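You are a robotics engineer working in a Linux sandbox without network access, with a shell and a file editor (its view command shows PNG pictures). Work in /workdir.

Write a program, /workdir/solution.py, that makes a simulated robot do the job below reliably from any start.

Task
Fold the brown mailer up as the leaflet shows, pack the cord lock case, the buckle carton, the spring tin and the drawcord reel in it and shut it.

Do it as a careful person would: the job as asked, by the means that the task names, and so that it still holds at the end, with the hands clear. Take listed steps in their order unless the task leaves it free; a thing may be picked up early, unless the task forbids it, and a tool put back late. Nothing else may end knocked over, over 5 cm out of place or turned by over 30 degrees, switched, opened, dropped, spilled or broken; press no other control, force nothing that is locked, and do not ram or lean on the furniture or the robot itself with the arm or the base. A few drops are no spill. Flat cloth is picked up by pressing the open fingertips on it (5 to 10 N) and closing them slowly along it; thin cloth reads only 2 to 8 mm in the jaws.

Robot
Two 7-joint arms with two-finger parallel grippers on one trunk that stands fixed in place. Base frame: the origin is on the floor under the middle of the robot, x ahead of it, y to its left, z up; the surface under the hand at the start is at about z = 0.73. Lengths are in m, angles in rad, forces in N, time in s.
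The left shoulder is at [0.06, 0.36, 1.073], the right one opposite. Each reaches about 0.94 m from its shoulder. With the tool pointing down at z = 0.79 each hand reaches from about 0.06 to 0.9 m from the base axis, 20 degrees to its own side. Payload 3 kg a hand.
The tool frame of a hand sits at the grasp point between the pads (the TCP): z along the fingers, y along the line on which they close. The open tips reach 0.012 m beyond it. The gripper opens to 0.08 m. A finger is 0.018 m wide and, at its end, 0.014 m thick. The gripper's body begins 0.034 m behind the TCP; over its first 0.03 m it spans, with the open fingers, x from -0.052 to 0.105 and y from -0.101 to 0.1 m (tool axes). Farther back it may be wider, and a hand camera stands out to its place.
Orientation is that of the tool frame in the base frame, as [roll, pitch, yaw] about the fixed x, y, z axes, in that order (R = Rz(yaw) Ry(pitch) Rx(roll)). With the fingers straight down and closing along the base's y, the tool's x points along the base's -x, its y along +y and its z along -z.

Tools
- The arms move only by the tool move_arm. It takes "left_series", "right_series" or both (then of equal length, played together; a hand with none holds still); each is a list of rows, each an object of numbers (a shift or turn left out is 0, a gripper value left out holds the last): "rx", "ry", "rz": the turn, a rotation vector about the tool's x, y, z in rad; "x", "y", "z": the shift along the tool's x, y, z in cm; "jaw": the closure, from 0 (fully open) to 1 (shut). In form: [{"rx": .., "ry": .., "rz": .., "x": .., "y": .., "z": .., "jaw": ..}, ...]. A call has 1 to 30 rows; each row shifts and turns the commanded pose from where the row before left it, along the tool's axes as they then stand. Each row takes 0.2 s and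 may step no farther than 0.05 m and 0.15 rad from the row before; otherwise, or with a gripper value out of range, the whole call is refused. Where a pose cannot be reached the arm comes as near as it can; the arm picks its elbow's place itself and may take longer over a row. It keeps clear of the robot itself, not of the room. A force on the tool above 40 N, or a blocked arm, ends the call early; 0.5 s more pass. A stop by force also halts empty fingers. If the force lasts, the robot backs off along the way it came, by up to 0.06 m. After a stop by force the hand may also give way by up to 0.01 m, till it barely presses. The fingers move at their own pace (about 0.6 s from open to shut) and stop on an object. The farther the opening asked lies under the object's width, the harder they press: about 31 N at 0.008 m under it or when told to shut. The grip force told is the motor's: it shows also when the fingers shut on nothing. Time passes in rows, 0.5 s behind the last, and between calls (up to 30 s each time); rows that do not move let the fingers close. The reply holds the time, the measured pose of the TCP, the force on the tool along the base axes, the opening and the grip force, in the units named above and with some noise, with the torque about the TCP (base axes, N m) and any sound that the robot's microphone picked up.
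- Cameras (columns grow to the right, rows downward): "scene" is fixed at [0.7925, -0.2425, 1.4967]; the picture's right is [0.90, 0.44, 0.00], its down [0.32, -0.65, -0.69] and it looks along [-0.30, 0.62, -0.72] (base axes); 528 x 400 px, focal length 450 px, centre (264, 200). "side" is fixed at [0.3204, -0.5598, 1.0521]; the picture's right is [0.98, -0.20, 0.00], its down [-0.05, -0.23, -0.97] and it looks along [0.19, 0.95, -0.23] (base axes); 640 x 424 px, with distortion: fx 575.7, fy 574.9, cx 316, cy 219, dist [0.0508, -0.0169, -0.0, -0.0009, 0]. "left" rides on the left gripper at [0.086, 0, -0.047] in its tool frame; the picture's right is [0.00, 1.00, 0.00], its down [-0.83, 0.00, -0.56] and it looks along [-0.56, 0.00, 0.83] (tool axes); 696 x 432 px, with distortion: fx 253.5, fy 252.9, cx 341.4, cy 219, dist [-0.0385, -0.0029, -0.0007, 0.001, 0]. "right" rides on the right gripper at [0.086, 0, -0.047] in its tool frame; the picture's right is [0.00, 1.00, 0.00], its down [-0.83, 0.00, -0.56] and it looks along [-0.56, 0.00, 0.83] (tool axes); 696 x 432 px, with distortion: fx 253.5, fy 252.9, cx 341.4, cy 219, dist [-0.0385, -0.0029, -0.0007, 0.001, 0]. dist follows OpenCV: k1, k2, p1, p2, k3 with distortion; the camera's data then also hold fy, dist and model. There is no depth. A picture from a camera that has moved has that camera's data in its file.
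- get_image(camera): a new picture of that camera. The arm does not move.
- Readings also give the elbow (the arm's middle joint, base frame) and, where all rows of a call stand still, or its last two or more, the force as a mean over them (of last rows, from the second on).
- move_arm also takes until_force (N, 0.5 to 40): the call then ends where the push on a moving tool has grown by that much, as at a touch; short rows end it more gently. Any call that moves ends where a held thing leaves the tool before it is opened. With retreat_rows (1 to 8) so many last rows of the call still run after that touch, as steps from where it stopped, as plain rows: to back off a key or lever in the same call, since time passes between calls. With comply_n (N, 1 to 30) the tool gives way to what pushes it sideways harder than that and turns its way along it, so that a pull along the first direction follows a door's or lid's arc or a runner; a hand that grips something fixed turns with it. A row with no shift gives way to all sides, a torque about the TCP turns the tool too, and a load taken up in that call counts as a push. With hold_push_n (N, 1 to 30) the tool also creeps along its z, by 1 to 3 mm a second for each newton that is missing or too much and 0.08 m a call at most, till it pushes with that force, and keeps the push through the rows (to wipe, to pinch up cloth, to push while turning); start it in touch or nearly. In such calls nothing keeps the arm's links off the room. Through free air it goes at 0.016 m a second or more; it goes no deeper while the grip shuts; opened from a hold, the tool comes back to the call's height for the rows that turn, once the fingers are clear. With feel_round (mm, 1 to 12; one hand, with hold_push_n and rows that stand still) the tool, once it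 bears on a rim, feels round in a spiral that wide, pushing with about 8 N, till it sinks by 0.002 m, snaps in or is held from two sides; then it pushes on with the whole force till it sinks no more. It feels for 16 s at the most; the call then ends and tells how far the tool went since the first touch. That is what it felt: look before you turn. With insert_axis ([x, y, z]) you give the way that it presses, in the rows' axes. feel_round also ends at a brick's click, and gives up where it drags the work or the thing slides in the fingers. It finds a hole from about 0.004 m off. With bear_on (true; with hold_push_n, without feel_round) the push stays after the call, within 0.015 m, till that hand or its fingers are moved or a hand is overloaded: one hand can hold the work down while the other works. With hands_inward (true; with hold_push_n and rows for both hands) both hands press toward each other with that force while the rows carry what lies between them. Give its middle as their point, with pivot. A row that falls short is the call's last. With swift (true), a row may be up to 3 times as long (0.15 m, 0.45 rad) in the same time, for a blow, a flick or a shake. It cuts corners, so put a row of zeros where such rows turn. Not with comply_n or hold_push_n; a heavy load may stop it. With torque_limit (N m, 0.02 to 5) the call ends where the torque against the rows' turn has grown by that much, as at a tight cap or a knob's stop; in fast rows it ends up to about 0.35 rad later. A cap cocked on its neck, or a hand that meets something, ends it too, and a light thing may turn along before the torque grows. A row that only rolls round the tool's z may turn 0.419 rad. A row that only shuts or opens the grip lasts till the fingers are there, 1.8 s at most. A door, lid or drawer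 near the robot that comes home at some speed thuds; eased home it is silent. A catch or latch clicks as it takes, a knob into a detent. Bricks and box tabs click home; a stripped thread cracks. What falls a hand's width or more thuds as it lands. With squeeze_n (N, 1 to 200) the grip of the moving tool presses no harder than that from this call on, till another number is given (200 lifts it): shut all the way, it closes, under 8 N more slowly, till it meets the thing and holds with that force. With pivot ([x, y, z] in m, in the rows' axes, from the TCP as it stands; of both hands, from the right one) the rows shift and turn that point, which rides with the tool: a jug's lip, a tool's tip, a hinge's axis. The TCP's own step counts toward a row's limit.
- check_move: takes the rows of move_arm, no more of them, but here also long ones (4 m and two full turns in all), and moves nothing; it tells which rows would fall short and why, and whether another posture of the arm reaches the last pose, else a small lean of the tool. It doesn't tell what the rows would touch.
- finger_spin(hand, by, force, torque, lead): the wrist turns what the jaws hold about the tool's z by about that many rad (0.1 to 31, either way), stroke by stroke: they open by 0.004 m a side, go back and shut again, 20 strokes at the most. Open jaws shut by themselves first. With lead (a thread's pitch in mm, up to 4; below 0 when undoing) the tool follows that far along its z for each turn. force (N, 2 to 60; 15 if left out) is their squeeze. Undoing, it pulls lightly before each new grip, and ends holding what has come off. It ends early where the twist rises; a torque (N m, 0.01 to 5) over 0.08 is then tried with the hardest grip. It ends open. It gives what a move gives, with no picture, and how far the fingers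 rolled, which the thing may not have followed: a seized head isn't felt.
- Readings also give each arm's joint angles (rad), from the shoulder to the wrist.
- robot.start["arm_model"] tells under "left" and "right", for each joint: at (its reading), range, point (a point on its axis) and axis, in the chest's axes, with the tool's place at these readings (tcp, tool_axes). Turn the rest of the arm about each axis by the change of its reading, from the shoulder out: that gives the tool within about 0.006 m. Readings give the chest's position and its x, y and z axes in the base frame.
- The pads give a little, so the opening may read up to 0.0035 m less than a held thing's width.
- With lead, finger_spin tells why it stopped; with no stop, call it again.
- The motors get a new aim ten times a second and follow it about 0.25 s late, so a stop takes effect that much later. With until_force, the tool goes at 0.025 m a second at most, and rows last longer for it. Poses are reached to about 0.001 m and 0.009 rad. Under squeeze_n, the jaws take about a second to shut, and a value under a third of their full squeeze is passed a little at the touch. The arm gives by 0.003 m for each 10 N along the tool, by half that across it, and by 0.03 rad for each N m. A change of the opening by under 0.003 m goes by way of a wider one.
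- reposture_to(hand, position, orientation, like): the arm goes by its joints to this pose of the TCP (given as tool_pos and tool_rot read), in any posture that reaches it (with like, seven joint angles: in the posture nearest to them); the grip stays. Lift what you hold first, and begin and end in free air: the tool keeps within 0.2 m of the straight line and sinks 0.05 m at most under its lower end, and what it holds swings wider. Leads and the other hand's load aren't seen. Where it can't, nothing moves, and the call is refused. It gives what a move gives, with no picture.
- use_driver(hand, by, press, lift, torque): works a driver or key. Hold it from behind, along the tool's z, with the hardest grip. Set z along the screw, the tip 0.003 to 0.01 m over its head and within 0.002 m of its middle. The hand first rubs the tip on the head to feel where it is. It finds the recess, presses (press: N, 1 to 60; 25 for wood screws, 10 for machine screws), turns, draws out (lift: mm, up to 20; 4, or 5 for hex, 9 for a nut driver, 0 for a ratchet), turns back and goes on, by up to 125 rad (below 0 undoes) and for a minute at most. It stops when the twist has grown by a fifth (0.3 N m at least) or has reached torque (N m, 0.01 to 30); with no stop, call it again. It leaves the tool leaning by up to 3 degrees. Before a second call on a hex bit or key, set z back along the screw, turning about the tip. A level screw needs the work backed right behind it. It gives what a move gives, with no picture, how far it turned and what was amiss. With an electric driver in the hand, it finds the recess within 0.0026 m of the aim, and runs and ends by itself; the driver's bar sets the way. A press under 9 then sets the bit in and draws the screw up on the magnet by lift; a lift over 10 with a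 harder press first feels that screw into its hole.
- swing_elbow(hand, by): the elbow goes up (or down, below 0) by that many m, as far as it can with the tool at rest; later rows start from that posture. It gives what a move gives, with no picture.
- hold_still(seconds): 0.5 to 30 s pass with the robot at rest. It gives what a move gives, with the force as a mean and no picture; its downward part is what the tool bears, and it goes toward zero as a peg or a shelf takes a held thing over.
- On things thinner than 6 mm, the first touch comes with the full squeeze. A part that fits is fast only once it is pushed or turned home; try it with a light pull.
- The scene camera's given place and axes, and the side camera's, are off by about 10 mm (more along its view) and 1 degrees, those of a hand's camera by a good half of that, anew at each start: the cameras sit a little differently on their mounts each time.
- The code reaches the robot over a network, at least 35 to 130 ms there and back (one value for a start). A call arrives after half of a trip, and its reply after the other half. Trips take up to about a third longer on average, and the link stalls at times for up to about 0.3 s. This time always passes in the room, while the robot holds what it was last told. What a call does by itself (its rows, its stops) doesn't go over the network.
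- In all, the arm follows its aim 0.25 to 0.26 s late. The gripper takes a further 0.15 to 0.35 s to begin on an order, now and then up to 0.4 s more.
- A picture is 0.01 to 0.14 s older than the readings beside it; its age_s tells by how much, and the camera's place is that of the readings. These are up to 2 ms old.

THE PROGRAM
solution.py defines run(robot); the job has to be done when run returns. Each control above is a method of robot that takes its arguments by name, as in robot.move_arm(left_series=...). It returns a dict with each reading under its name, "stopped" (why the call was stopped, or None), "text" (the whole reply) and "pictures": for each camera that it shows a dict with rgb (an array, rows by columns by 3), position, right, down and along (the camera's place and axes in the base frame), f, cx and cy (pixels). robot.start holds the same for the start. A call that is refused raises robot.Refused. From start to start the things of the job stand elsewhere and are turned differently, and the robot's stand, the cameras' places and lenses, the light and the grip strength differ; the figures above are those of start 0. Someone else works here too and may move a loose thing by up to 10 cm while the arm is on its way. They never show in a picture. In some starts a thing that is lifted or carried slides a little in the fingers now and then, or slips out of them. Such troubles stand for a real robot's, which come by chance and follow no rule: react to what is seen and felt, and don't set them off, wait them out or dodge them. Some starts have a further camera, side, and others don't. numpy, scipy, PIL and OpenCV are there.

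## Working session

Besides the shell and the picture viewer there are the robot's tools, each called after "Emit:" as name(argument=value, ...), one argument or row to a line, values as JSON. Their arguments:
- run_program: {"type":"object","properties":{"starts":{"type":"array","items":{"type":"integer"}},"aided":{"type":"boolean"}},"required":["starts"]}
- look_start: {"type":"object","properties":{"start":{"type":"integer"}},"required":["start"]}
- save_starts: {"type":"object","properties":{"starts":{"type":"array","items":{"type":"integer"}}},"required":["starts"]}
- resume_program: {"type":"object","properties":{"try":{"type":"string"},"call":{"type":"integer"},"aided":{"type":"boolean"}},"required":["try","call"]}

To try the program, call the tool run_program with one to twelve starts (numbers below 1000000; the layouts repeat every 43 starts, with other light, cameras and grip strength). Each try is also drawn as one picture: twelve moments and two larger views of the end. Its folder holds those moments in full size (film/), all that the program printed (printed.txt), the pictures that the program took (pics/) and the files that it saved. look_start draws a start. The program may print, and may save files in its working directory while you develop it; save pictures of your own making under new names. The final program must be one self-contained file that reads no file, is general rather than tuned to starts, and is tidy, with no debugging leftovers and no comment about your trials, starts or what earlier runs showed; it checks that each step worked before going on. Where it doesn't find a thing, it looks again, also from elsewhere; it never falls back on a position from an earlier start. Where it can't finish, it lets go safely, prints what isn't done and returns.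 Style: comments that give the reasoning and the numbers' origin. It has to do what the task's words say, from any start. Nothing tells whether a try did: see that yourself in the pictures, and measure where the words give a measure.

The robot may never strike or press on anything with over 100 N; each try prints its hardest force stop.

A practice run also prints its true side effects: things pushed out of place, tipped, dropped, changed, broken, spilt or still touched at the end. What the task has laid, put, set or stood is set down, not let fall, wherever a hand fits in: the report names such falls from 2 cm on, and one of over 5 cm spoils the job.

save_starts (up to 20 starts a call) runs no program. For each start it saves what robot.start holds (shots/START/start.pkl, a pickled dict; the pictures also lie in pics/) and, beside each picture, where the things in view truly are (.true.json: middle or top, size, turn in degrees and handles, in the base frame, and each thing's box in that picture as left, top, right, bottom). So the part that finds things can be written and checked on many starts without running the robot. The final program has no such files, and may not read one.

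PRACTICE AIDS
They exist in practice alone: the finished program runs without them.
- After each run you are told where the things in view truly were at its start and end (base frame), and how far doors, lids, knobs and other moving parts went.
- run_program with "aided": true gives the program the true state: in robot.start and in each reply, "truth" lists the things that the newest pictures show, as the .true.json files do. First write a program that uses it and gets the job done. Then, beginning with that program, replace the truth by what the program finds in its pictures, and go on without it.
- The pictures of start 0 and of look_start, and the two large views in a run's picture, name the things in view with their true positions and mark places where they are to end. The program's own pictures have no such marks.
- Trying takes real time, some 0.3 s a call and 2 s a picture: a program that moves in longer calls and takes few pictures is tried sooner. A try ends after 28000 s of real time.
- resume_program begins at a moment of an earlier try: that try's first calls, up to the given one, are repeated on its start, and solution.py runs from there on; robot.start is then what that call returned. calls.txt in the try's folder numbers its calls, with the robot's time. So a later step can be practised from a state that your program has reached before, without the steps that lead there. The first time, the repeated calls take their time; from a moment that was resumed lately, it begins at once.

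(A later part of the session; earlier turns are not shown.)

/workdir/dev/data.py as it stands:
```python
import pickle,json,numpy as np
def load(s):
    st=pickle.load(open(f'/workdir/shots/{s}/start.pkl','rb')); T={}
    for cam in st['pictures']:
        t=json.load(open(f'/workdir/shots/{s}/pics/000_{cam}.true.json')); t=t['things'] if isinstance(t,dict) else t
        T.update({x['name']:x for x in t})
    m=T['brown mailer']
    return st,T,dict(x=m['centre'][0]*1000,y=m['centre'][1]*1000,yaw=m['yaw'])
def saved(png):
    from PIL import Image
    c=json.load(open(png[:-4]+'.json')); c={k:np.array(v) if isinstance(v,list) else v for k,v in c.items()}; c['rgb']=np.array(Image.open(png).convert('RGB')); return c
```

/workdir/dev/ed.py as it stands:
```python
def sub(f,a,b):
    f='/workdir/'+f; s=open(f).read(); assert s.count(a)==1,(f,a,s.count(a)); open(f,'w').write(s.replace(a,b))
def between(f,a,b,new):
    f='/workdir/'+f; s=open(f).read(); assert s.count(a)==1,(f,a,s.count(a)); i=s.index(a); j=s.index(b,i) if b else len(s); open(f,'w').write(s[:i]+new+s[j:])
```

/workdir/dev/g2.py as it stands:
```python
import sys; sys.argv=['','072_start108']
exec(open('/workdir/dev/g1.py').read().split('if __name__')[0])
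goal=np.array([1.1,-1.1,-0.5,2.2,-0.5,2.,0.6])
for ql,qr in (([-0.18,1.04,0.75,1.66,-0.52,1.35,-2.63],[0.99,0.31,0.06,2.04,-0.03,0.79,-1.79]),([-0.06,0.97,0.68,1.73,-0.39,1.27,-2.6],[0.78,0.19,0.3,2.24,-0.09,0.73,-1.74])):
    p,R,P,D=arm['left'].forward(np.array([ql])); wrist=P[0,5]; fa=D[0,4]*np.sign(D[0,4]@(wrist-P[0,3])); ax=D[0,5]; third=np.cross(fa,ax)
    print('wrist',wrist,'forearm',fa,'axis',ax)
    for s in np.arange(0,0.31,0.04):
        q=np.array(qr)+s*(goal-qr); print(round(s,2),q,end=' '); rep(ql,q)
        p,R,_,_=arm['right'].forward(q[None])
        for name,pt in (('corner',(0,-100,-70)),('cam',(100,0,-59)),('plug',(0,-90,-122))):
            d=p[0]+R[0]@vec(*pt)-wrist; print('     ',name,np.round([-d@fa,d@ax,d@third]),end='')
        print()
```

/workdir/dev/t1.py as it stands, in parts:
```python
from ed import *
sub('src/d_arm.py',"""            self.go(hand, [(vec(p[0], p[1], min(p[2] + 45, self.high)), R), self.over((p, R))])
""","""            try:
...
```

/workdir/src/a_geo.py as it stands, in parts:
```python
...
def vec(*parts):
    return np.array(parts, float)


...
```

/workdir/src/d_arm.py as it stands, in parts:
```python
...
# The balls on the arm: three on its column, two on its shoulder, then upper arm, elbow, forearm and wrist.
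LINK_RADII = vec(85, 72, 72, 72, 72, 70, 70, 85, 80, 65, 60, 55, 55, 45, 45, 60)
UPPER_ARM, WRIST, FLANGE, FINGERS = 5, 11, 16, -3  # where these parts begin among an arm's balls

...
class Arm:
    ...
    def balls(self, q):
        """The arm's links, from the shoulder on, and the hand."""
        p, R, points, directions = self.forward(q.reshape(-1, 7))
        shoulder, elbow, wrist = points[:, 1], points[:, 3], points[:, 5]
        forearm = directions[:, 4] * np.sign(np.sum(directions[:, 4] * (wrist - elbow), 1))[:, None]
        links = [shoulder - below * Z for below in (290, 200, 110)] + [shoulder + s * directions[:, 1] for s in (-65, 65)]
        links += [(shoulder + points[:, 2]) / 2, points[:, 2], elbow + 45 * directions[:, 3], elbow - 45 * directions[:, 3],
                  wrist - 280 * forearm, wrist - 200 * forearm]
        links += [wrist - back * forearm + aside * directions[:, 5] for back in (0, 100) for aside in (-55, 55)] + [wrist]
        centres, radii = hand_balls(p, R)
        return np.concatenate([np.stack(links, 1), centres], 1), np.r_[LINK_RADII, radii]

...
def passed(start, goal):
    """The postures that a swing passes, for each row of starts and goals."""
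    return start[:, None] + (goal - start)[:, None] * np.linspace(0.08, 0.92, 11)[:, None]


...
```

View /workdir/runs/072_start108/film.png

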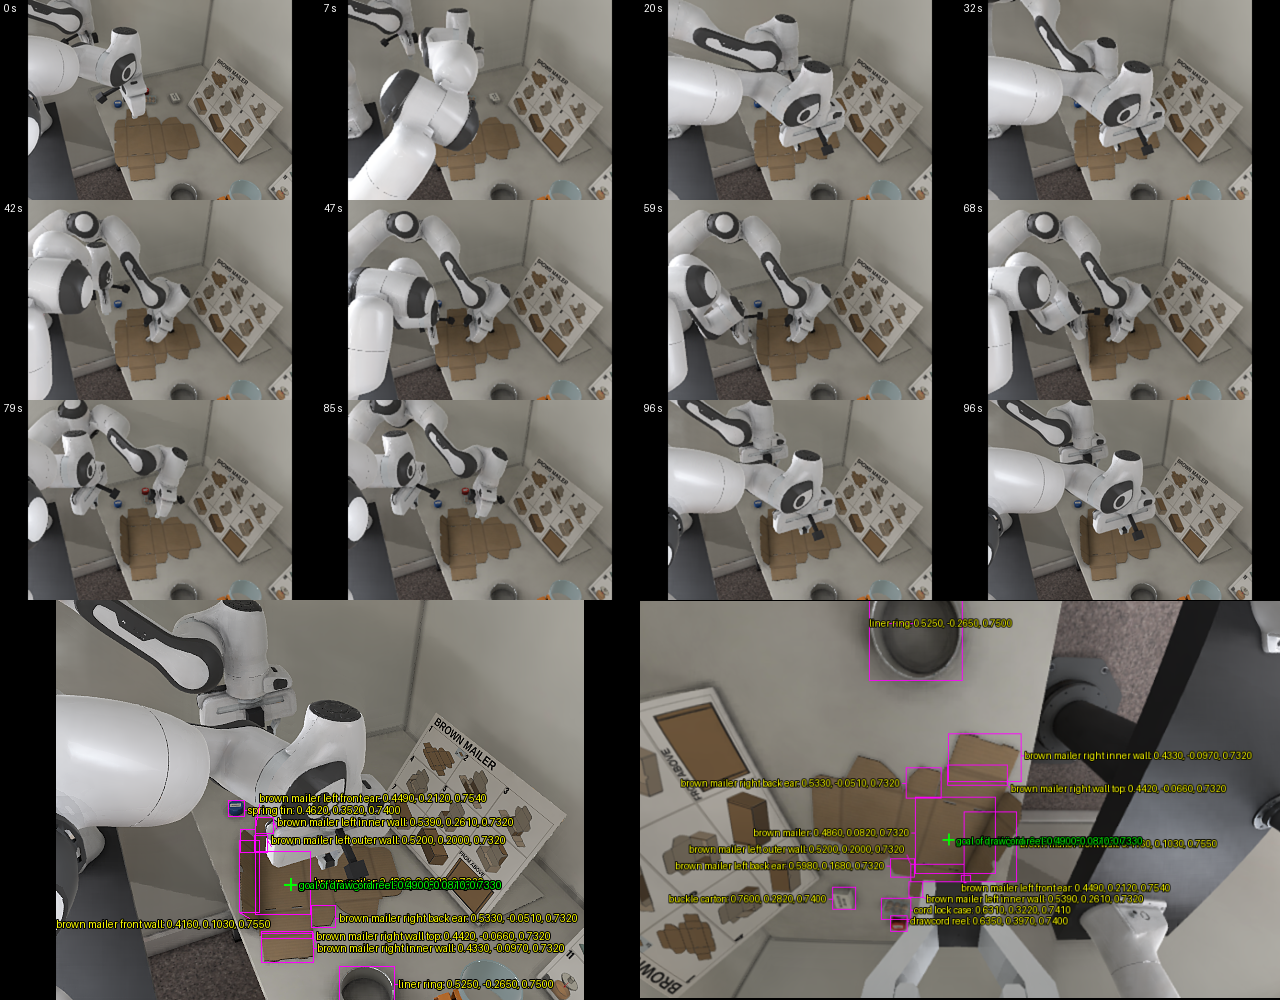

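```bash
cd /workdir/dev; nproc; python3 - <<'P'
from ed import *
sub('src/d_arm.py',"LINK_RADII = vec(85, 72, 72, 72, 72, 70, 70, 85, 80, 65, 60, 55, 55, 45, 45, 60)\nUPPER_ARM, WRIST, FLANGE, FINGERS = 5, 11, 16, -3","LINK_RADII = vec(85, 72, 72, 72, 72, 70, 70, 85, 80, 65, 60, 50, 55, 55, 45, 45, 60)\nUPPER_ARM, WRIST, FLANGE, FINGERS = 5, 12, 17, -3")
sub('src/d_arm.py',"""                  wrist - 280 * forearm, wrist - 200 * forearm]
""","""                  wrist - 280 * forearm, wrist - 200 * forearm, wrist - 170 * forearm - 55 * directions[:, 5]]
""")
P
python3 g2.py | grep wall | cut -c1-110; cat mock2.py
```

```text
2
0.0 [ 1.   0.3  0.1  2.  -0.   0.8 -1.8] [(14, 27, 28), (8, 35, 41), (11, 33, 44), (8, 34, 45)] wall 7 73
0.04 [ 1.   0.3  0.   2.  -0.   0.8 -1.7] [(14, 27, 20), (11, 30, 28), (11, 18, 36), (11, 32, 43)] wall 7 73
0.08 [ 1.   0.2  0.   2.1 -0.1  0.9 -1.6] [(11, 18, 12), (11, 30, 16), (11, 17, 26), (14, 27, 28)] wall 7 73
0.12 [ 1.   0.1 -0.   2.1 -0.1  0.9 -1.5] [(11, 18, -5), (11, 17, 3), (11, 30, 15), (11, 20, 25)] wall 7 73
0.16 [ 1.   0.1 -0.   2.1 -0.1  1.  -1.4] [(11, 17, -6), (11, 18, -6), (11, 30, 27), (11, 20, 28)] wall 7 73
0.2 [ 1.   0.  -0.1  2.1 -0.1  1.  -1.3] [(11, 17, 3), (11, 18, 9), (11, 37, 36), (14, 17, 38)] wall 7 73
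0.24 [ 1.  -0.  -0.1  2.1 -0.1  1.1 -1.2] [(11, 17, 26), (11, 18, 34), (11, 37, 47), (14, 17, 55)] wall 7 73
0.28 [ 1.  -0.1 -0.1  2.1 -0.2  1.1 -1.1] [(11, 17, 56), (11, 18, 65), (11, 37, 67), (14, 37, 75)] wall 7 73
0.0 [ 0.8  0.2  0.3  2.2 -0.1  0.7 -1.7] [(14, 27, 43), (8, 35, 51), (12, 27, 53), (8, 34, 58)] wall 7 105
0.04 [ 0.8  0.1  0.3  2.2 -0.1  0.8 -1.6] [(14, 27, 31), (12, 27, 47), (11, 30, 49), (8, 35, 52)] wall 7 105
0.08 [ 0.8  0.1  0.2  2.2 -0.1  0.8 -1.6] [(14, 27, 30), (11, 30, 31), (11, 18, 35), (12, 27, 50)] wall 7 105
0.12 [ 0.8  0.   0.2  2.2 -0.1  0.9 -1.5] [(11, 18, 12), (11, 30, 20), (11, 17, 25), (11, 20, 36)] wall 7 105
0.16 [ 0.8 -0.   0.2  2.2 -0.2  0.9 -1.4] [(11, 18, -3), (11, 17, 4), (11, 30, 19), (11, 20, 29)] wall 7 105
0.2 [ 0.8 -0.1  0.1  2.2 -0.2  1.  -1.3] [(11, 18, -4), (11, 17, -4), (14, 17, 27), (11, 30, 28)] wall 7 105
0.24 [ 0.9 -0.1  0.1  2.2 -0.2  1.  -1.2] [(11, 17, 6), (11, 18, 11), (14, 17, 35), (11, 37, 39)] wall 7 105
0.28 [ 0.9 -0.2  0.1  2.2 -0.2  1.1 -1.1] [(11, 17, 28), (11, 18, 35), (11, 37, 50), (14, 37, 53)] wall 7 105
"""kinematics-only check of src/ over the layouts: mock2.py [-v] starts..."""
import sys,glob,time,os
os.environ['OMP_NUM_THREADS']=os.environ['OPENBLAS_NUM_THREADS']='1'
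from data import *
exec(compile(''.join(open(f).read() for f in sorted(glob.glob('/workdir/src/[a-z]_*.py'))),'/workdir/solution.py','exec'))
cv2.setNumThreads(1)
np.set_printoptions(precision=1,suppress=True,linewidth=200)
VERB='-v' in sys.argv
class Mock:
    class Refused(Exception): pass
    def __init__(s,n):
        s.st,s.T,s.m=load(n); st=s.st; s.arm={h:Arm(st['arm_model'][h],st['chest position'],st['chest axes']) for h in OTHER}
        s.q={h:np.array([st[h+'_joint angles']]) for h in OTHER}; s.w={h:.08 for h in OTHER}; s.t=0; s.cmd={h:[x[0] for x in s.arm[h].forward(s.q[h])[:2]] for h in OTHER}
        s.start=dict(st,**s.reply()); s.reset(); s.bot=None
    def reset(s): s.near={}; s.g=s.c=999; s.cost=0; s.slack=9; s.jump=0; s.swung=0; s.ring=(999,)
    def reply(s):
        r=dict(stopped=None,text='click click',clock=s.t)
        for h,a in s.arm.items():
            p,R,_,_=a.forward(s.q[h]); r.update({h+'_tool_pos':p[0]/1000,h+'_tool_rot':Rotation.from_matrix(R[0]).as_euler('xyz'),h+'_ft_force':[0,0,30*(getattr(s,'step',0)<16)],h+'_width':s.w[h],h+'_joint angles':s.q[h][0]})
        return r
    def check(s):
        B={h:s.arm[h].balls(s.q[h]) for h in OTHER}; g=gap(B['left'],B['right'])[0]; c=min(s.bot.room.clearance(some(b,0,-3))[0] for b in B.values())
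        if os.environ.get('SL') and getattr(s,'step',0)==int(os.environ['SL']):
            for h,a in s.arm.items():
                sl=np.minimum(s.q[h]-a.low,a.high-s.q[h])[0]; f=sys._getframe(1)
                while f.f_code.co_name in('go','grip','shift','together','move_arm','reposture_to','approach'): f=f.f_back
                if sl.min()<.03: print('   slack',h,sl.argmin(),f.f_code.co_name,f.f_back.f_code.co_name,f.f_lineno,s.q[h][0])
        s.g=min(s.g,g); s.c=min(s.c,c); s.slack=min(s.slack,*[np.minimum(s.q[h]-a.low,a.high-s.q[h]).min() for h,a in s.arm.items()])
        b=B['right']; d=b[0][0]-vec(s.bot.room.edge+175,s.bot.room.wall-815,TABLE+40); d=np.hypot(np.maximum(0,np.hypot(d[:,0],d[:,1])-50),np.maximum(0,d[:,2]))-b[1]; d[-2:]=999
        if d.min()<s.ring[0]:
            f=sys._getframe(1)
            while f.f_code.co_name in('go','grip','shift','rise','together','move_arm','reposture_to','swing','approach'): f=f.f_back
            s.ring=(round(d.min()),int(d.argmin())-16,f.f_code.co_name)
        if os.environ.get('LOW') and s.bot.place:
            f=sys._getframe(1)
            while f.f_code.co_name in('go','grip','shift','rise','together','move_arm','reposture_to','swing','approach','pinch'): f=f.f_back
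            for h in OTHER:
                p,R,_,_=s.arm[h].forward(s.q[h]); p=p[0]; R=R[0]; w=s.w[h]*500
                P=np.array([(x,sd*(w+y),z) for x in(-9,9) for sd in(-1,1) for y,z in((0,12),(13.5,12),(17,-10),(25,-30))])@R.T+p; r_=np.zeros(len(P))
                P=np.vstack([P,HAND[:-3,:3]@R.T+p]); r_=np.r_[r_,HAND[:-3,3]]; k=P[:,2]-r_<TABLE+(25 if os.environ['LOW']=='1' else 45)
                pl=s.bot.first_place if s.step<5 else s.bot.place
                for q_,rr in zip(P[k],r_[k]):
                    d=q_[:2]-(pl['x'],pl['y'])
                    if (d[1]+rr>150 if os.environ['LOW']=='1' else d[1]-rr<-215): s.low.setdefault((s.step,f.f_code.co_name,h[0],int(rr)),[]).append(d)
        if VERB and min(g,c)<12:
            f=sys._getframe(1)
            while f.f_code.co_name in('go','grip','shift','rise','together','move_arm','reposture_to','swing','approach'): f=f.f_back
            key=(f.f_code.co_name,f.f_lineno,'arm' if g<c else 'room'); b=B['left']; wl=s.bot.room.wall-b[0][0,:,1]-b[1]
            D=np.linalg.norm(B['left'][0][0][:,None]-B['right'][0][0],axis=2)-b[1][:,None]-b[1]
            if min(g,c)<s.near.get(key,(12,))[0]: s.near[key]=(round(min(g,c)),tuple(map(int,np.unravel_index(D.argmin(),D.shape))) if g<c else ('wall',int(wl.argmin()),round(wl.min())),s.q['left'][0],s.q['right'][0])
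    def move_arm(s,left_series=None,right_series=None,**kw):
        S={h:x for h,x in(('left',left_series),('right',right_series)) if x}
        for i in range(max(map(len,S.values()))):
            for h,x in S.items():
                row=x[i]; p,R=s.cmd[h]; d=np.array([row.get(c,0) for c in'xyz'])*10; rv=[row.get('r'+c,0) for c in'xyz']
                assert np.linalg.norm(d)<=50 and np.linalg.norm(rv)<=.15
                s.cmd[h]=p+R@d,R@Rotation.from_rotvec(rv).as_matrix(); q,_=s.arm[h].solve(s.q[h],*s.cmd[h],10); s.jump=max(s.jump,np.abs(q-s.q[h]).max()); s.q[h]=q
                if 'jaw' in row: s.w[h]=.08*(1-row['jaw'])
            s.t+=.2; s.check()
        s.t+=.6; return s.reply()
    def reposture_to(s,hand,position,orientation,like):
        s.cmd[hand]=np.array(position)*1000,Rotation.from_euler('xyz',orientation).as_matrix(); q0=s.q[hand]; q1,_=s.arm[hand].solve(np.array([like]),*s.cmd[hand],10)
        for u in np.linspace(0,1,12): s.q[hand]=q0+(q1-q0)*u; s.check()
        s.t+=3; s.cost=max(s.cost,s.bot.lastcost); return s.reply()
    def swing_elbow(s,hand,by):
        a=s.arm[hand]; s.swung+=1; h=lambda q:a.forward(q)[2][0,3,2]; h0=h(s.q[hand])
        for _ in range(60):
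            c=[a.solve(s.q[hand]+d*vec(.02,0,-.02,0,0,0,0),*s.cmd[hand],10)[0] for d in(1,-1)]; q=max(c,key=h)
            if h(q)<=h(s.q[hand]) or h(q)>h0+by*1000: break
            s.q[hand]=q
        return s.reply()
    def hold_still(s,seconds): s.t+=seconds; return s.reply()
_Bot=Bot
class Bot(_Bot):
    def plan(s,*a): r=super().plan(*a); s.lastcost=r[1]; return r
    def swing(s,hand,way,leave_room=None):
        if VERB:
            s.rise(hand); others=s.balls(OTHER[hand]); q,c=_Bot.plan(s,hand,way,others,leave_room)
            if c>9 and q is not None:
                a=s.arm[hand]; b=a.balls(q); f=sys._getframe(1)
                while f.f_code.co_name in('approach','pinch'): f=f.f_back
                D=np.linalg.norm(b[0][:,:,None]-others[0][0],axis=3)-b[1][:,None]-others[1]; sl=np.minimum(q-a.low,a.high-q)
                print('      swing',f.f_code.co_name,hand,f'{c:.0f} n{len(q)} slack {sl.min():.2f}@',*np.unravel_index(sl.argmin(),sl.shape),f'q6 {np.abs(q[:,5]).min():.2f} jump {np.abs(np.diff(q,axis=0)).max():.2f} own {a.own_clearance(b).min():.0f}@{a.own_clearance(b).argmin()} room {s.room.clearance(b).min():.0f}@{s.room.clearance(b).argmin()} gap {D.min():.0f}@',*np.unravel_index(D.argmin(),D.shape),q[0],q[len(q)//2])
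        super().swing(hand,way,leave_room)
    def shot(s,hand,picture=None): return super().shot(hand,s.robot.st['pictures'][hand]) if s.robot.t==0 else s.first[hand]
    def look(s,hands,doubt=None):
        for h in hands: s.set_frame(h,s.state)
    def spot(s,name,shots,area):
        if name not in s.items: t=s.robot.T[name]; s.items[name]=dict(x=t['centre'][0]*1000,y=t['centre'][1]*1000,yaw=0 if is_round(name) else t['yaw'])
        return True
    def width(s,hand):
        f=sys._getframe(1); return f.f_locals['grasp'][1] if 'grasp' in f.f_locals else 9.4 if f.f_code.co_name=='seat_wall' else super().width(hand)
still_pinched=lambda *a:None
_shift=shift_item
def shift_item(bot,name,swept): bot.shifts+=name[0]; return _shift(bot,name,swept)
if os.environ.get('X'): exec(open(os.environ['X']).read())
for n in [int(a) for a in sys.argv[1:] if a!='-v']:
    r=Mock(n); bot=r.bot=Bot(r); bot.first={h:bot.shot(h) for h in OTHER}; bot.shifts=''; r.low={}
    find_blank=lambda shots:r.m; fine_fit=lambda *a:(r.m,1); o=''; t0=time.time()
    for i,(name,step) in enumerate(STEPS[:int(os.environ.get('LAST',99))+1]):
        (i==8 and bot.expect({'left outer wall':30})); r.reset(); r.step=i; t=r.t; c=time.time()
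        if os.environ.get('FROM') and i==int(os.environ['FROM'].split(':')[1]):
            import pickle; m=pickle.load(open(f"/workdir/runs/{os.environ['FROM'].split(':')[0]}/log.pkl",'rb'))['marks'][i]; bot.room.__dict__=m['room']
            for k in('state','items','place','first_place','high'): setattr(bot,k,m[k])
            print(bot.state)
        if os.environ.get('CURL') and i in(7,8): bot.expect(wall_angles('right' if i==7 else 'left',42,52,62))
        if os.environ.get('CURL') and i==16: bot.expect({'lid':55,'back':88})
        try: step(bot)
        except Trouble as e:
            o+=f' !!{i} {e}'
            if VERB: print(bot.items,bot.room.wall,bot.room.edge); import traceback; print([(f.name,f.lineno) for f in traceback.extract_tb(e.__traceback__)],r.q)
            break
        for k,v in r.near.items(): print('     ',k,v)
        if VERB: print(i,name,f'sim {r.t-t:.0f} cpu {time.time()-c:.1f} cost {r.cost:.1f} gap {r.g:.0f} room {r.c:.0f} slack {r.slack:.2f} jump {r.jump:.2f}')
        bad=(f'c{r.cost:.0f}'*int(r.cost>10)+f'g{r.g:.0f}'*int(r.g<12)+f'r{r.c:.0f}'*int(r.c<5 and i>0)+f's{r.slack:.2f}'*int(r.slack<.03)+f'j{r.jump:.1f}'*int(r.jump>.6)+f'E{r.swung}'*int(r.swung>0)+f'RING{r.ring}'*int(r.ring[0]<8))
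        if bad: o+=f' {i}:{bad}'
    bot.place=bot.place or ROOM; bot.first_place=bot.first_place or ROOM; print(n,f"X{bot.first_place['x']:.0f}/{bot.place['x']:.0f} Y{bot.place['y']:.0f} sim {r.t:.0f} cpu {time.time()-t0:.0f} [{bot.shifts}]",getattr(bot,'info',''),o,flush=True)
    for k,v in r.low.items():
        if k[1] not in('pick','shift_item','put_in'): v=np.array(v); print('    ',k,v.min(0).round(),v.max(0).round())
```

```bash
cd /workdir/dev; python3 - <<'P'
from ed import *
sub('src/d_arm.py',"np.linspace(0.08, 0.92, 11)","np.linspace(0.06, 0.94, 19)")
P
(time python3 mock2.py $(seq 0 2 42) > m1.txt 2>&1 &  python3 mock2.py $(seq 1 2 41) > m2.txt 2>&1; wait) 2>&1 | grep real; sort -n m1.txt m2.txt | cut -c1-200
```

```text
real	3m35.200s
0 X420/490 Y124 sim 631 cpu 11 [c]   3:c11 5:c13s0.02 6:RING(0, 11, 'fold_back_ear') 7:c56s0.01RING(5, 20, 'fold_right_flap') 13:RING(4, 16, 'hold_ledge') 14:RING(4, 16, 'bend_wing') 15:RING(4, 16, 'h
1 X420/490 Y84 sim 623 cpu 9 [c]   6:RING(-2, 11, 'fold_back_ear') 7:c41s0.00 13:RING(5, 16, 'hold_ledge') 14:RING(5, 16, 'bend_wing') 15:RING(5, 16, 'hold_ledge')
2 X420/505 Y36 sim 643 cpu 10 [sd]   0:c16 3:c13 6:RING(-3, 11, 'fold_back_ear') 7:c19
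3 X420/490 Y188 sim 674 cpu 12 [cb]   3:c14 5:c15s0.00j0.7 6:RING(-1, 11, 'fold_back_ear') 7:c94s0.02RING(6, 20, 'fold_right_flap') 13:RING(5, 16, 'bend_tuck') 14:RING(5, 16, 'bend_wing') 15:RING(5, 1
4 X420/490 Y34 sim 630 cpu 10 [b]   1:c10 3:c13 6:RING(-3, 11, 'fold_back_ear') 7:c25 11:c14 13:RING(7, 17, 'bend_tuck') 14:RING(7, 17, 'bend_wing') 15:RING(7, 17, 'hold_ledge')
5 X379/490 Y134 sim 646 cpu 12 [sd]   1:c11 2:g11 3:c16 5:c14j0.6 6:RING(-2, 11, 'fold_back_ear') 7:c62s0.00 9:c11 13:RING(6, 16, 'hold_ledge') 14:RING(6, 16, 'bend_wing') 15:RING(6, 16, 'hold_ledge')
6 X407/490 Y136 sim 641 cpu 11 [b]   3:c13 5:c15s0.00j0.6 6:RING(4, 11, 'raise_flap') 7:c63s0.00 12:c57 13:RING(7, 17, 'bend_tuck') 14:RING(7, 17, 'bend_wing') 15:RING(7, 17, 'hold_ledge')
7 X397/490 Y124 sim 649 cpu 12 [cb]   1:c13 3:c14 5:c14s0.01 6:RING(3, 11, 'fold_back_ear') 7:c57s0.01RING(5, 20, 'fold_right_flap') 9:c10 11:c12 13:RING(5, 16, 'bend_tuck') 14:RING(5, 16, 'bend_wing'
8 X420/490 Y78 sim 621 cpu 13 []   2:c39g-3 6:RING(-1, 11, 'fold_back_ear') 7:c39s0.00RING(6, 20, 'fold_right_flap') 13:RING(5, 16, 'bend_tuck') 14:RING(5, 16, 'bend_wing') 15:RING(5, 16, 'hold_ledge'
9 X420/490 Y82 sim 614 cpu 10 []   6:RING(0, 11, 'fold_back_ear') 7:c41s0.00RING(5, 20, 'fold_right_flap') 13:RING(4, 16, 'hold_ledge') 14:RING(4, 16, 'bend_wing') 15:RING(4, 16, 'hold_ledge')
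10 X389/490 Y32 sim 612 cpu 10 []   3:c14 5:c21 6:RING(4, 11, 'raise_flap') 7:c25 13:RING(7, 17, 'bend_tuck') 14:RING(7, 17, 'bend_wing') 15:RING(7, 17, 'hold_ledge')
11 X420/490 Y26 sim 647 cpu 11 [d]   3:c14 6:RING(-3, 11, 'fold_back_ear') 7:c24 13:RING(7, 17, 'hold_ledge') 14:RING(7, 17, 'bend_wing') 15:RING(7, 17, 'hold_ledge')
12 X395/490 Y142 sim 616 cpu 11 []   3:c15 5:c14s0.01j0.6 6:RING(4, 11, 'raise_flap') 7:c66s0.02 13:RING(7, 17, 'bend_tuck') 14:RING(7, 17, 'bend_wing') 15:RING(7, 17, 'hold_ledge')
13 X420/490 Y24 sim 613 cpu 11 []   3:c14 6:RING(-3, 11, 'fold_back_ear') 7:c24 13:RING(7, 17, 'bend_tuck') 14:RING(7, 17, 'bend_wing') 15:RING(7, 17, 'hold_ledge')
14 X417/490 Y30 sim 634 cpu 9 [b]   0:c12 3:c14 6:RING(-1, 11, 'fold_back_ear') 7:c24RING(6, 20, 'fold_right_flap') 13:RING(5, 16, 'bend_tuck') 14:RING(5, 16, 'bend_wing') 15:RING(5, 16, 'hold_ledge')
15 X429/529 Y78 sim 641 cpu 15 [bd]   6:RING(-3, 11, 'fold_back_ear') 7:c19
16 X403/490 Y30 sim 609 cpu 10 []   3:c14 6:RING(4, 11, 'fold_back_ear') 7:c24RING(5, 20, 'fold_right_flap') 13:RING(5, 16, 'hold_ledge') 14:RING(5, 16, 'bend_wing') 15:RING(5, 16, 'hold_ledge')
17 X420/501 Y28 sim 626 cpu 9 [b]   3:c14 6:RING(-3, 11, 'fold_back_ear') 7:c19
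18 X401/490 Y24 sim 512 cpu 10 [sb]   1:c11r1 3:c14 5:c13 6:RING(4, 11, 'raise_flap') 7:c24 !!12 the left arm has no room to swing
19 X420/490 Y132 sim 641 cpu 11 [cb]   3:c11 5:c11j0.6 6:RING(-3, 11, 'fold_back_ear') 7:c61s0.00 13:RING(7, 17, 'hold_ledge') 14:RING(7, 17, 'bend_wing') 15:RING(7, 17, 'hold_ledge')
20 X403/490 Y128 sim 631 cpu 11 [s]   1:c27s0.01j0.7 2:c11g8 3:c14 5:c14s0.01j0.6 6:RING(4, 11, 'raise_flap') 7:c58s0.00 13:RING(7, 17, 'hold_ledge') 14:RING(7, 17, 'bend_wing') 15:RING(7, 17, 'hold_l
21 X420/490 Y82 sim 612 cpu 8 []   6:RING(-1, 11, 'fold_back_ear') 7:c41s0.00RING(7, 20, 'fold_right_flap') 13:RING(5, 16, 'bend_tuck') 14:RING(5, 16, 'bend_wing') 15:RING(5, 16, 'hold_ledge')
22 X420/490 Y40 sim 618 cpu 9 []   3:c13 6:RING(-3, 11, 'fold_back_ear') 7:c26 13:RING(7, 17, 'bend_tuck') 14:RING(7, 17, 'bend_wing') 15:RING(7, 17, 'hold_ledge')
23 X443/543 Y82 sim 617 cpu 9 []   6:RING(-3, 11, 'fold_back_ear') 7:c15
24 X377/490 Y34 sim 633 cpu 10 [c]   0:c15s0.00 3:c19 5:c19s0.00 6:s0.00j0.8RING(1, 11, 'fold_back_ear') 7:c25RING(5, 20, 'fold_right_flap') 13:RING(5, 16, 'bend_tuck') 14:RING(5, 16, 'bend_wing') 15:
25 X420/490 Y132 sim 622 cpu 8 [b]   3:c12 5:c12j0.6 6:RING(-3, 11, 'fold_back_ear') 7:c61s0.00 13:RING(7, 17, 'bend_tuck') 14:RING(7, 17, 'bend_wing') 15:RING(7, 17, 'hold_ledge')
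26 X420/490 Y30 sim 612 cpu 8 []   3:c14 6:RING(0, 11, 'fold_back_ear') 7:c24RING(5, 20, 'fold_right_flap') 13:RING(4, 16, 'hold_ledge') 14:RING(4, 16, 'bend_wing') 15:RING(4, 16, 'hold_ledge')
27 X353/488 Y84 sim 645 cpu 11 [bd]   1:c11 2:c16 3:c19 5:c20s0.00 6:s0.00RING(4, 11, 'raise_flap') 7:c42s0.00RING(7, 20, 'fold_right_flap') 11:c12 13:RING(7, 17, 'bend_tuck') 14:RING(7, 17, 'bend_win
28 X420/490 Y36 sim 618 cpu 9 []   3:c13 6:RING(-3, 11, 'fold_back_ear') 7:c25 13:RING(7, 17, 'hold_ledge') 14:RING(7, 17, 'bend_wing') 15:RING(7, 17, 'hold_ledge')
29 X420/490 Y26 sim 639 cpu 10 [sd]   0:c12 1:c12 3:c14 6:RING(-3, 11, 'fold_back_ear') 7:c24 12:c13r4 13:RING(7, 17, 'hold_ledge') 14:RING(7, 17, 'bend_wing') 15:RING(7, 17, 'hold_ledge')
30 X349/484 Y82 sim 630 cpu 10 [s]   3:c19 5:c19s0.00 6:s0.00RING(4, 11, 'raise_flap') 7:c42s0.00 13:RING(7, 17, 'bend_tuck') 14:RING(7, 17, 'bend_wing') 15:RING(7, 17, 'hold_ledge')
31 X420/490 Y86 sim 635 cpu 11 [s]   5:c10 6:RING(-3, 11, 'fold_back_ear') 7:c42s0.00 13:RING(7, 17, 'hold_ledge') 14:RING(7, 17, 'bend_wing') 15:RING(7, 17, 'hold_ledge')
32 X420/490 Y32 sim 613 cpu 8 []   0:c11 3:c13 6:RING(-3, 11, 'fold_back_ear') 7:c25 13:RING(7, 17, 'bend_tuck') 14:RING(7, 17, 'bend_wing') 15:RING(7, 17, 'hold_ledge')
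33 X420/490 Y128 sim 634 cpu 11 [s]   3:c11 5:c12s0.03 6:RING(-3, 11, 'fold_back_ear') 7:c58s0.00
34 X429/529 Y84 sim 629 cpu 9 [b]   6:RING(-3, 11, 'fold_back_ear') 7:c21
35 X420/490 Y40 sim 643 cpu 9 [cb]   0:c16 3:c13 6:RING(-1, 11, 'fold_back_ear') 7:c26RING(6, 20, 'fold_right_flap') 13:RING(5, 16, 'bend_tuck') 14:RING(5, 16, 'bend_wing') 15:RING(5, 16, 'hold_ledge'
36 X420/493 Y20 sim 611 cpu 8 []   0:c10 3:c14 6:RING(-3, 11, 'fold_back_ear') 7:c22
37 X420/491 Y132 sim 613 cpu 8 []   3:c12 5:c11 6:RING(-3, 11, 'fold_back_ear') 7:c60s0.00
38 X420/490 Y82 sim 645 cpu 9 [d]   6:RING(-3, 11, 'fold_back_ear') 7:c41s0.00 13:RING(7, 17, 'hold_ledge') 14:RING(7, 17, 'bend_wing') 15:RING(7, 17, 'hold_ledge')
39 X403/490 Y124 sim 622 cpu 9 [b]   3:c14 5:c14s0.01 6:RING(4, 11, 'raise_flap') 7:c57s0.01RING(6, 20, 'fold_right_flap') 10:c19s0.00 13:RING(7, 17, 'bend_tuck') 14:RING(7, 17, 'bend_wing') 15:RING(7
40 X420/490 Y28 sim 629 cpu 10 [b]   0:c11 3:c14 6:RING(-1, 11, 'fold_back_ear') 7:c24RING(6, 20, 'fold_right_flap') 13:RING(5, 16, 'bend_tuck') 14:RING(5, 16, 'bend_wing') 15:RING(5, 16, 'hold_ledge'
41 X389/490 Y84 sim 632 cpu 10 []   3:c16 6:RING(4, 11, 'raise_flap') 7:c41s0.00 12:c16
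42 X413/490 Y32 sim 642 cpu 9 [sd]   0:c16 3:c14 6:RING(4, 11, 'raise_flap') 7:c25 11:c28s0.00j0.7 13:RING(7, 17, 'bend_tuck') 14:RING(7, 17, 'bend_wing') 15:RING(7, 17, 'hold_ledge')
```

```bash
cd /workdir/dev; sed -i "s/+f'RING{r.ring}'\*int(r.ring\[0\]<8)/+f'RING{r.ring}'*int(r.ring[0]<-4)/; s/int(d.argmin())-16/int(d.argmin())-17/" mock2.py; (LAST=2 python3 mock2.py -v 8 20 5 27 | cut -c1-260) & python3 mock2.py -v 18 > m1.txt; wait; grep -v "^[2-8] " m1.txt | cut -c1-400
```

```text
0 finding the things sim 18 cpu 1.3 cost 3.9 gap 106 room 15 slack 0.12 jump 0.00
1 making room sim 0 cpu 0.0 cost 0.0 gap 999 room 999 slack 9.00 jump 0.00
      swing raise_front left 36 n11 slack 0.55@ 1 3 q6 0.51 jump 0.34 own 143@5 room 105@5 gap 199@ 1 12 29 [ 0.6 -0.  -0.1  2.5 -0.   0.7 -1.5] [ 0.4  0.5  0.   2.3  1.   0.5 -2.5]
      swing raise_front right 39 n19 slack 0.86@ 5 5 q6 0.29 jump 0.27 own 56@14 room 266@16 gap -3@ 0 35 9 [ 0.6  0.4  0.6  2.  -0.3  0.8 -1.2] [ 1.1  0.7  0.2  1.9 -0.9  0.7 -0.9]
      ('raise_front', 1442, 'arm') (-3, (9, 35), array([ 0.3,  0.5,  0.1,  2.3,  1. ,  0.5, -2.5]), array([ 0.6,  0.4,  0.6,  2. , -0.3,  0.8, -1.2]))
      ('raise_front', 1446, 'arm') (11, (17, 37), array([ 0.3,  0.5,  0.1,  2.3,  1. ,  0.5, -2.5]), array([ 1. ,  0.7,  0.1,  1.9, -0.8,  0.7, -0.9]))
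      ('raise_front', 1448, 'arm') (11, (17, 37), array([ 0.3,  0.5,  0.1,  2.3,  1. ,  0.5, -2.5]), array([ 1. ,  0.7,  0.1,  1.9, -0.8,  0.7, -0.9]))
      ('raise_front', 1449, 'arm') (2, (8, 35), array([ 0.3,  0.5,  0.1,  2.3,  1. ,  0.5, -2.5]), array([ 0.8,  0.4,  0.5,  2. , -0.2,  0.8, -1.4]))
      ('park', 988, 'arm') (-3, (8, 35), array([ 0.3,  0.5,  0.1,  2.3,  1. ,  0.5, -2.5]), array([ 0.8,  0.3,  0.4,  2.1, -0.2,  0.9, -1.2]))
2 raising the front wall sim 55 cpu 3.6 cost 39.4 gap -3 room 100 slack 0.11 jump 0.26
8 X420/490 Y78 sim 73 cpu 5 []   2:c39g-3
0 finding the things sim 18 cpu 1.4 cost 6.4 gap 73 room 100 slack 0.16 jump 0.00
      swing pick left 27 n18 slack 0.01@ 1 3 q6 0.16 jump 0.72 own 7@0 room 129@15 gap 246@ 13 8 13 [-0.7 -0.9  1.   3.   0.9  1.  -0.9] [-2.2 -0.5  2.4  2.6  0.9  0.4 -1.6]
1 making room sim 15 cpu 0.4 cost 27.1 gap 225 room 100 slack 0.01 jump 0.68
      swing raise_front left 9 n11 slack 0.75@ 0 3 q6 0.66 jump 0.22 own 111@5 room 77@7 gap 242@ 0 12 29 [-0.2  0.2  0.5  2.3 -0.1  0.7 -1.7] [-0.4  0.8  0.6  2.1  0.3  0.7 -2.3]
      swing raise_front right 11 n19 slack 0.54@ 5 1 q6 0.92 jump 0.17 own 115@16 room 252@16 gap 12@ 5 27 17 [ 0.4  0.8  0.9  1.6 -0.7  1.1 -1.3] [ 0.8  1.1  0.5  1.4 -1.   1.1 -0.8]
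      ('lift_edge', 1402, 'arm') (8, (17, 27), array([-0.5,  0.8,  0.6,  2.1,  0.3,  0.7, -2.3]), array([ 0.6,  1.2,  0.7,  1.3, -0.8,  1.2, -1.3]))
2 raising the front wall sim 52 cpu 2.3 cost 10.6 gap 8 room 75 slack 0.32 jump 0.14
20 X403/490 Y128 sim 85 cpu 4 [s]   1:c27s0.01j0.7 2:c11g8
0 finding the things sim 18 cpu 1.3 cost 4.0 gap 107 room 32 slack 0.22 jump 0.00
      swing pick left 11 n15 slack 0.08@ 13 3 q6 0.05 jump 0.33 own 84@11 room 111@14 gap 366@ 4 8 13 [ 0.  -0.4 -0.   2.9 -0.   0.6  1. ] [ 0.   0.2 -0.   2.9  0.1  0.1  1.1]
1 making room sim 29 cpu 1.1 cost 11.3 gap 170 room 39 slack 0.08 jump 0.35
      ('raise_front', 1442, 'arm') (11, (25, 7), array([ 0.5, -0.4,  0.5,  2.5,  0.1,  0.6, -2.1]), array([ 0.2,  1.3,  0.9,  1.2, -0.6,  1.6, -2.4]))
2 raising the front wall sim 55 cpu 1.8 cost 8.7 gap 11 room 39 slack 0.10 jump 0.29
5 X379/490 Y134 sim 102 cpu 4 [sd]   1:c11 2:g11
0 finding the things sim 18 cpu 1.3 cost 6.2 gap 115 room 63 slack 0.13 jump 0.00
      swing pick left 11 n19 slack 0.12@ 18 3 q6 0.21 jump 0.33 own 92@13 room -9@5 gap 384@ 0 8 13 [ 0.1  0.5 -0.3  1.8  0.1  0.9 -1.1] [-0.2  0.5  0.1  2.2  0.6  0.4 -1.8]
      ('pick', 1183, 'room') (8, ('wall', 27, 65), array([-0.1,  0.8, -0. ,  1.9,  0.6,  0.4, -1.5]), array([ 0.4, -0.3, -0.1,  2.5, -0. ,  1. , -1.2]))
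      ('pick', 1184, 'room') (8, ('wall', 27, 65), array([-0.1,  0.8, -0. ,  1.9,  0.6,  0.4, -1.5]), array([ 0.4, -0.3, -0.1,  2.5, -0. ,  1. , -1.2]))
1 making room sim 30 cpu 0.9 cost 10.9 gap 254 room 8 slack 0.10 jump 0.47
      swing raise_front left 16 n19 slack 0.11@ 17 3 q6 0.04 jump 0.76 own 79@16 room 69@0 gap 38@ 12 29 29 [ 0.7 -0.3 -0.5  2.8 -0.2  0.6 -0.4] [-0.1  0.5  0.4  2.5  2.   0.2 -2.9]
2 raising the front wall sim 49 cpu 2.6 cost 16.3 gap 38 room 40 slack 0.15 jump 0.54
27 X353/488 Y84 sim 96 cpu 5 [bd]   1:c11 2:c16
0 finding the things sim 18 cpu 1.3 cost 4.9 gap 101 room 18 slack 0.10 jump 0.00
      swing pick left 11 n16 slack 0.50@ 13 6 q6 0.32 jump 0.26 own 98@6 room 1@7 gap 213@ 13 8 13 [ 0.9  0.3 -1.   2.2  0.4  0.8  1.2] [ 0.8  0.8 -0.9  2.2  0.3  0.4  1.5]
      ('pick', 1169, 'room') (1, ('wall', 29, 1), array([ 0.9,  0.7, -1. ,  2.2,  0.2,  0.5,  1.3]), array([ 0.4, -0.7,  0. ,  2.8,  0. ,  1. , -1.2]))
      ('pick', 1182, 'room') (1, ('wall', 29, 1), array([ 0.9,  0.7, -1. ,  2.2,  0.2,  0.5,  1.3]), array([ 0.4, -0.7,  0. ,  2.8,  0. ,  1. , -1.2]))
      ('pick', 1183, 'room') (1, ('wall', 29, 1), array([ 0.7,  0.9, -0.8,  2.2,  0.3,  0.4,  1.4]), array([ 0.4, -0.7,  0. ,  2.8,  0. ,  1. , -1.2]))
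      ('pick', 1184, 'room') (1, ('wall', 29, 1), array([ 0.7,  0.9, -0.8,  2.2,  0.3,  0.3,  1.4]), array([ 0.4, -0.7,  0. ,  2.8,  0. ,  1. , -1.2]))
      ('pick', 1187, 'room') (1, ('wall', 29, 1), array([ 0.7,  0.9, -0.8,  2.2,  0.3,  0.3,  1.4]), array([ 0.4, -0.7,  0. ,  2.8,  0. ,  1. , -1.2]))
1 making room sim 29 cpu 0.8 cost 11.4 gap 218 room 1 slack 0.25 jump 0.43
      swing tip_up_base right 14 n15 slack 0.29@ 1 3 q6 0.22 jump 0.90 own 126@3 room 222@11 gap 17@ 10 34 12 [ 1.1 -0.2 -0.1  2.7 -0.   0.6 -0.6] [ 0.4  0.3  0.3  2.3  0.1  0.7 -1. ]
      swing hold_lid right 13 n16 slack 0.41@ 15 6 q6 1.03 jump 0.31 own 1@0 room 140@9 gap 259@ 0 7 8 [-1.  -0.7  1.4  2.2  0.8  1.2  1.6] [-1.8 -0.6  2.1  2.1  1.5  1.3  1.1]
      swing fold_right_flap right 24 n47 slack 0.34@ 25 3 q6 0.00 jump 0.87 own -1@29 room 200@6 gap 48@ 36 31 38 [-1.6  0.7  2.   2.5 -0.7  1.1 -0.7] [-0.3  0.4  0.8  2.6  0.1  0.2  1. ]
9 packing the spring tin sim 22 cpu 0.6 cost 1.7 gap 194 room 26 slack 0.27 jump 0.12
10 packing the cord lock case sim 25 cpu 0.4 cost 1.7 gap 194 room 48 slack 0.27 jump 0.15
11 packing the buckle carton sim 23 cpu 0.4 cost 2.0 gap 209 room 76 slack 0.27 jump 0.24
      swing pick left 14 n29 slack 0.10@ 4 3 q6 0.04 jump 0.24 own 95@7 room 47@6 gap 265@ 28 18 26 [-0.  -0.6  0.   2.8  0.   1.  -0.5] [ 0.3  0.3 -0.   2.6  0.1  0.2  0.2]
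{'drawcord reel': {'x': 393.0, 'y': 359.0, 'yaw': 0}} 544.0 246.0
[('<module>', 108), ('<lambda>', 2096), ('pack', 1342), ('put_in', 1289), ('pick', 1168), ('swing', 84), ('swing', 865), ('detour', 855)] {'left': array([[ 2. , -0.1, -1.3,  2.2, -0.2,  1. ,  0.8]]), 'right': array([[-0.1, -1. ,  0. ,  2.8,  0. ,  1.4, -0.1]])}
18 X401/490 Y24 sim 512 cpu 10 [sb]   1:c11r1 3:c14 5:c13 7:c24 !!12 the left arm has no room to swing
```

```bash
cd /workdir; ls; ls runs | tail -5; diff -r src bak/src_071; wc -l src/*; cat dev/build.sh
```

```text
__pycache__
bak
dev
pics
runs
shots
solution.py
src
start0
071_start110
071_start111
072_start100
072_start103
072_start108
diff -r src/d_arm.py bak/src_071/d_arm.py
15,16c15,16
< LINK_RADII = vec(85, 72, 72, 72, 72, 70, 70, 85, 80, 65, 60, 50, 55, 55, 45, 45, 60)
< UPPER_ARM, WRIST, FLANGE, FINGERS = 5, 12, 17, -3  # where these parts begin among an arm's balls
---
> LINK_RADII = vec(85, 72, 72, 72, 72, 70, 70, 85, 80, 65, 60, 55, 55, 45, 45, 60)
> UPPER_ARM, WRIST, FLANGE, FINGERS = 5, 11, 16, -3  # where these parts begin among an arm's balls
91c91
<                   wrist - 280 * forearm, wrist - 200 * forearm, wrist - 170 * forearm - 55 * directions[:, 5]]
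---
>                   wrist - 280 * forearm, wrist - 200 * forearm]
110c110
<     return start[:, None] + (goal - start)[:, None] * np.linspace(0.06, 0.94, 19)[:, None]
---
>     return start[:, None] + (goal - start)[:, None] * np.linspace(0.08, 0.92, 11)[:, None]
   182 src/a_geo.py
   184 src/b_see.py
   137 src/c_find.py
   374 src/d_arm.py
   214 src/e_bot.py
   263 src/f_items.py
   728 src/g_fold.py
    45 src/h_run.py
  2127 total
#!/bin/bash
# [SLOW="{'expr':(chunk,[cams])}"] build.sh final | LAST AID ATTEMPTS [run step]
cd /workdir
if [ "$1" = final ]; then cat src/[a-z]_*.py > solution.py; else
python3 - "$@" <<'P'
import sys,glob,os,pickle
a=sys.argv[1:]; t=open('dev/tail.py').read()
for k,v in dict(LAST=a[0],AID=a[1],ATTEMPTS=a[2],RESUME=repr((a[3],int(a[4]))) if len(a)>3 else 'None',SLOW=os.environ.get('SLOW','{}'),EXTRA=open(os.environ['EXTRA']).read() if 'EXTRA' in os.environ else '').items(): t=t.replace(f'__{k}__',v)
open('solution.py','w').write(''.join(open(f).read() for f in sorted(glob.glob('src/[a-z]_*.py')))+t)
if len(a)>3:
    L=pickle.load(open(f'runs/{a[3]}/log.pkl','rb')); n=len(open(f'runs/{a[3]}/calls.txt').read().strip().split('\n'))
    last=int([l for l in open(f'runs/{a[3]}/dbg.txt') if '=== end' in l][-1].split(']')[0][1:]); n=int(open(f'runs/{a[3]}/calls.txt').read().strip().split('\n')[-1].split()[0])
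    print('resume at call',n-last+L['marks'][int(a[4])]['n'])
P
fi
python3 -m py_compile solution.py
```

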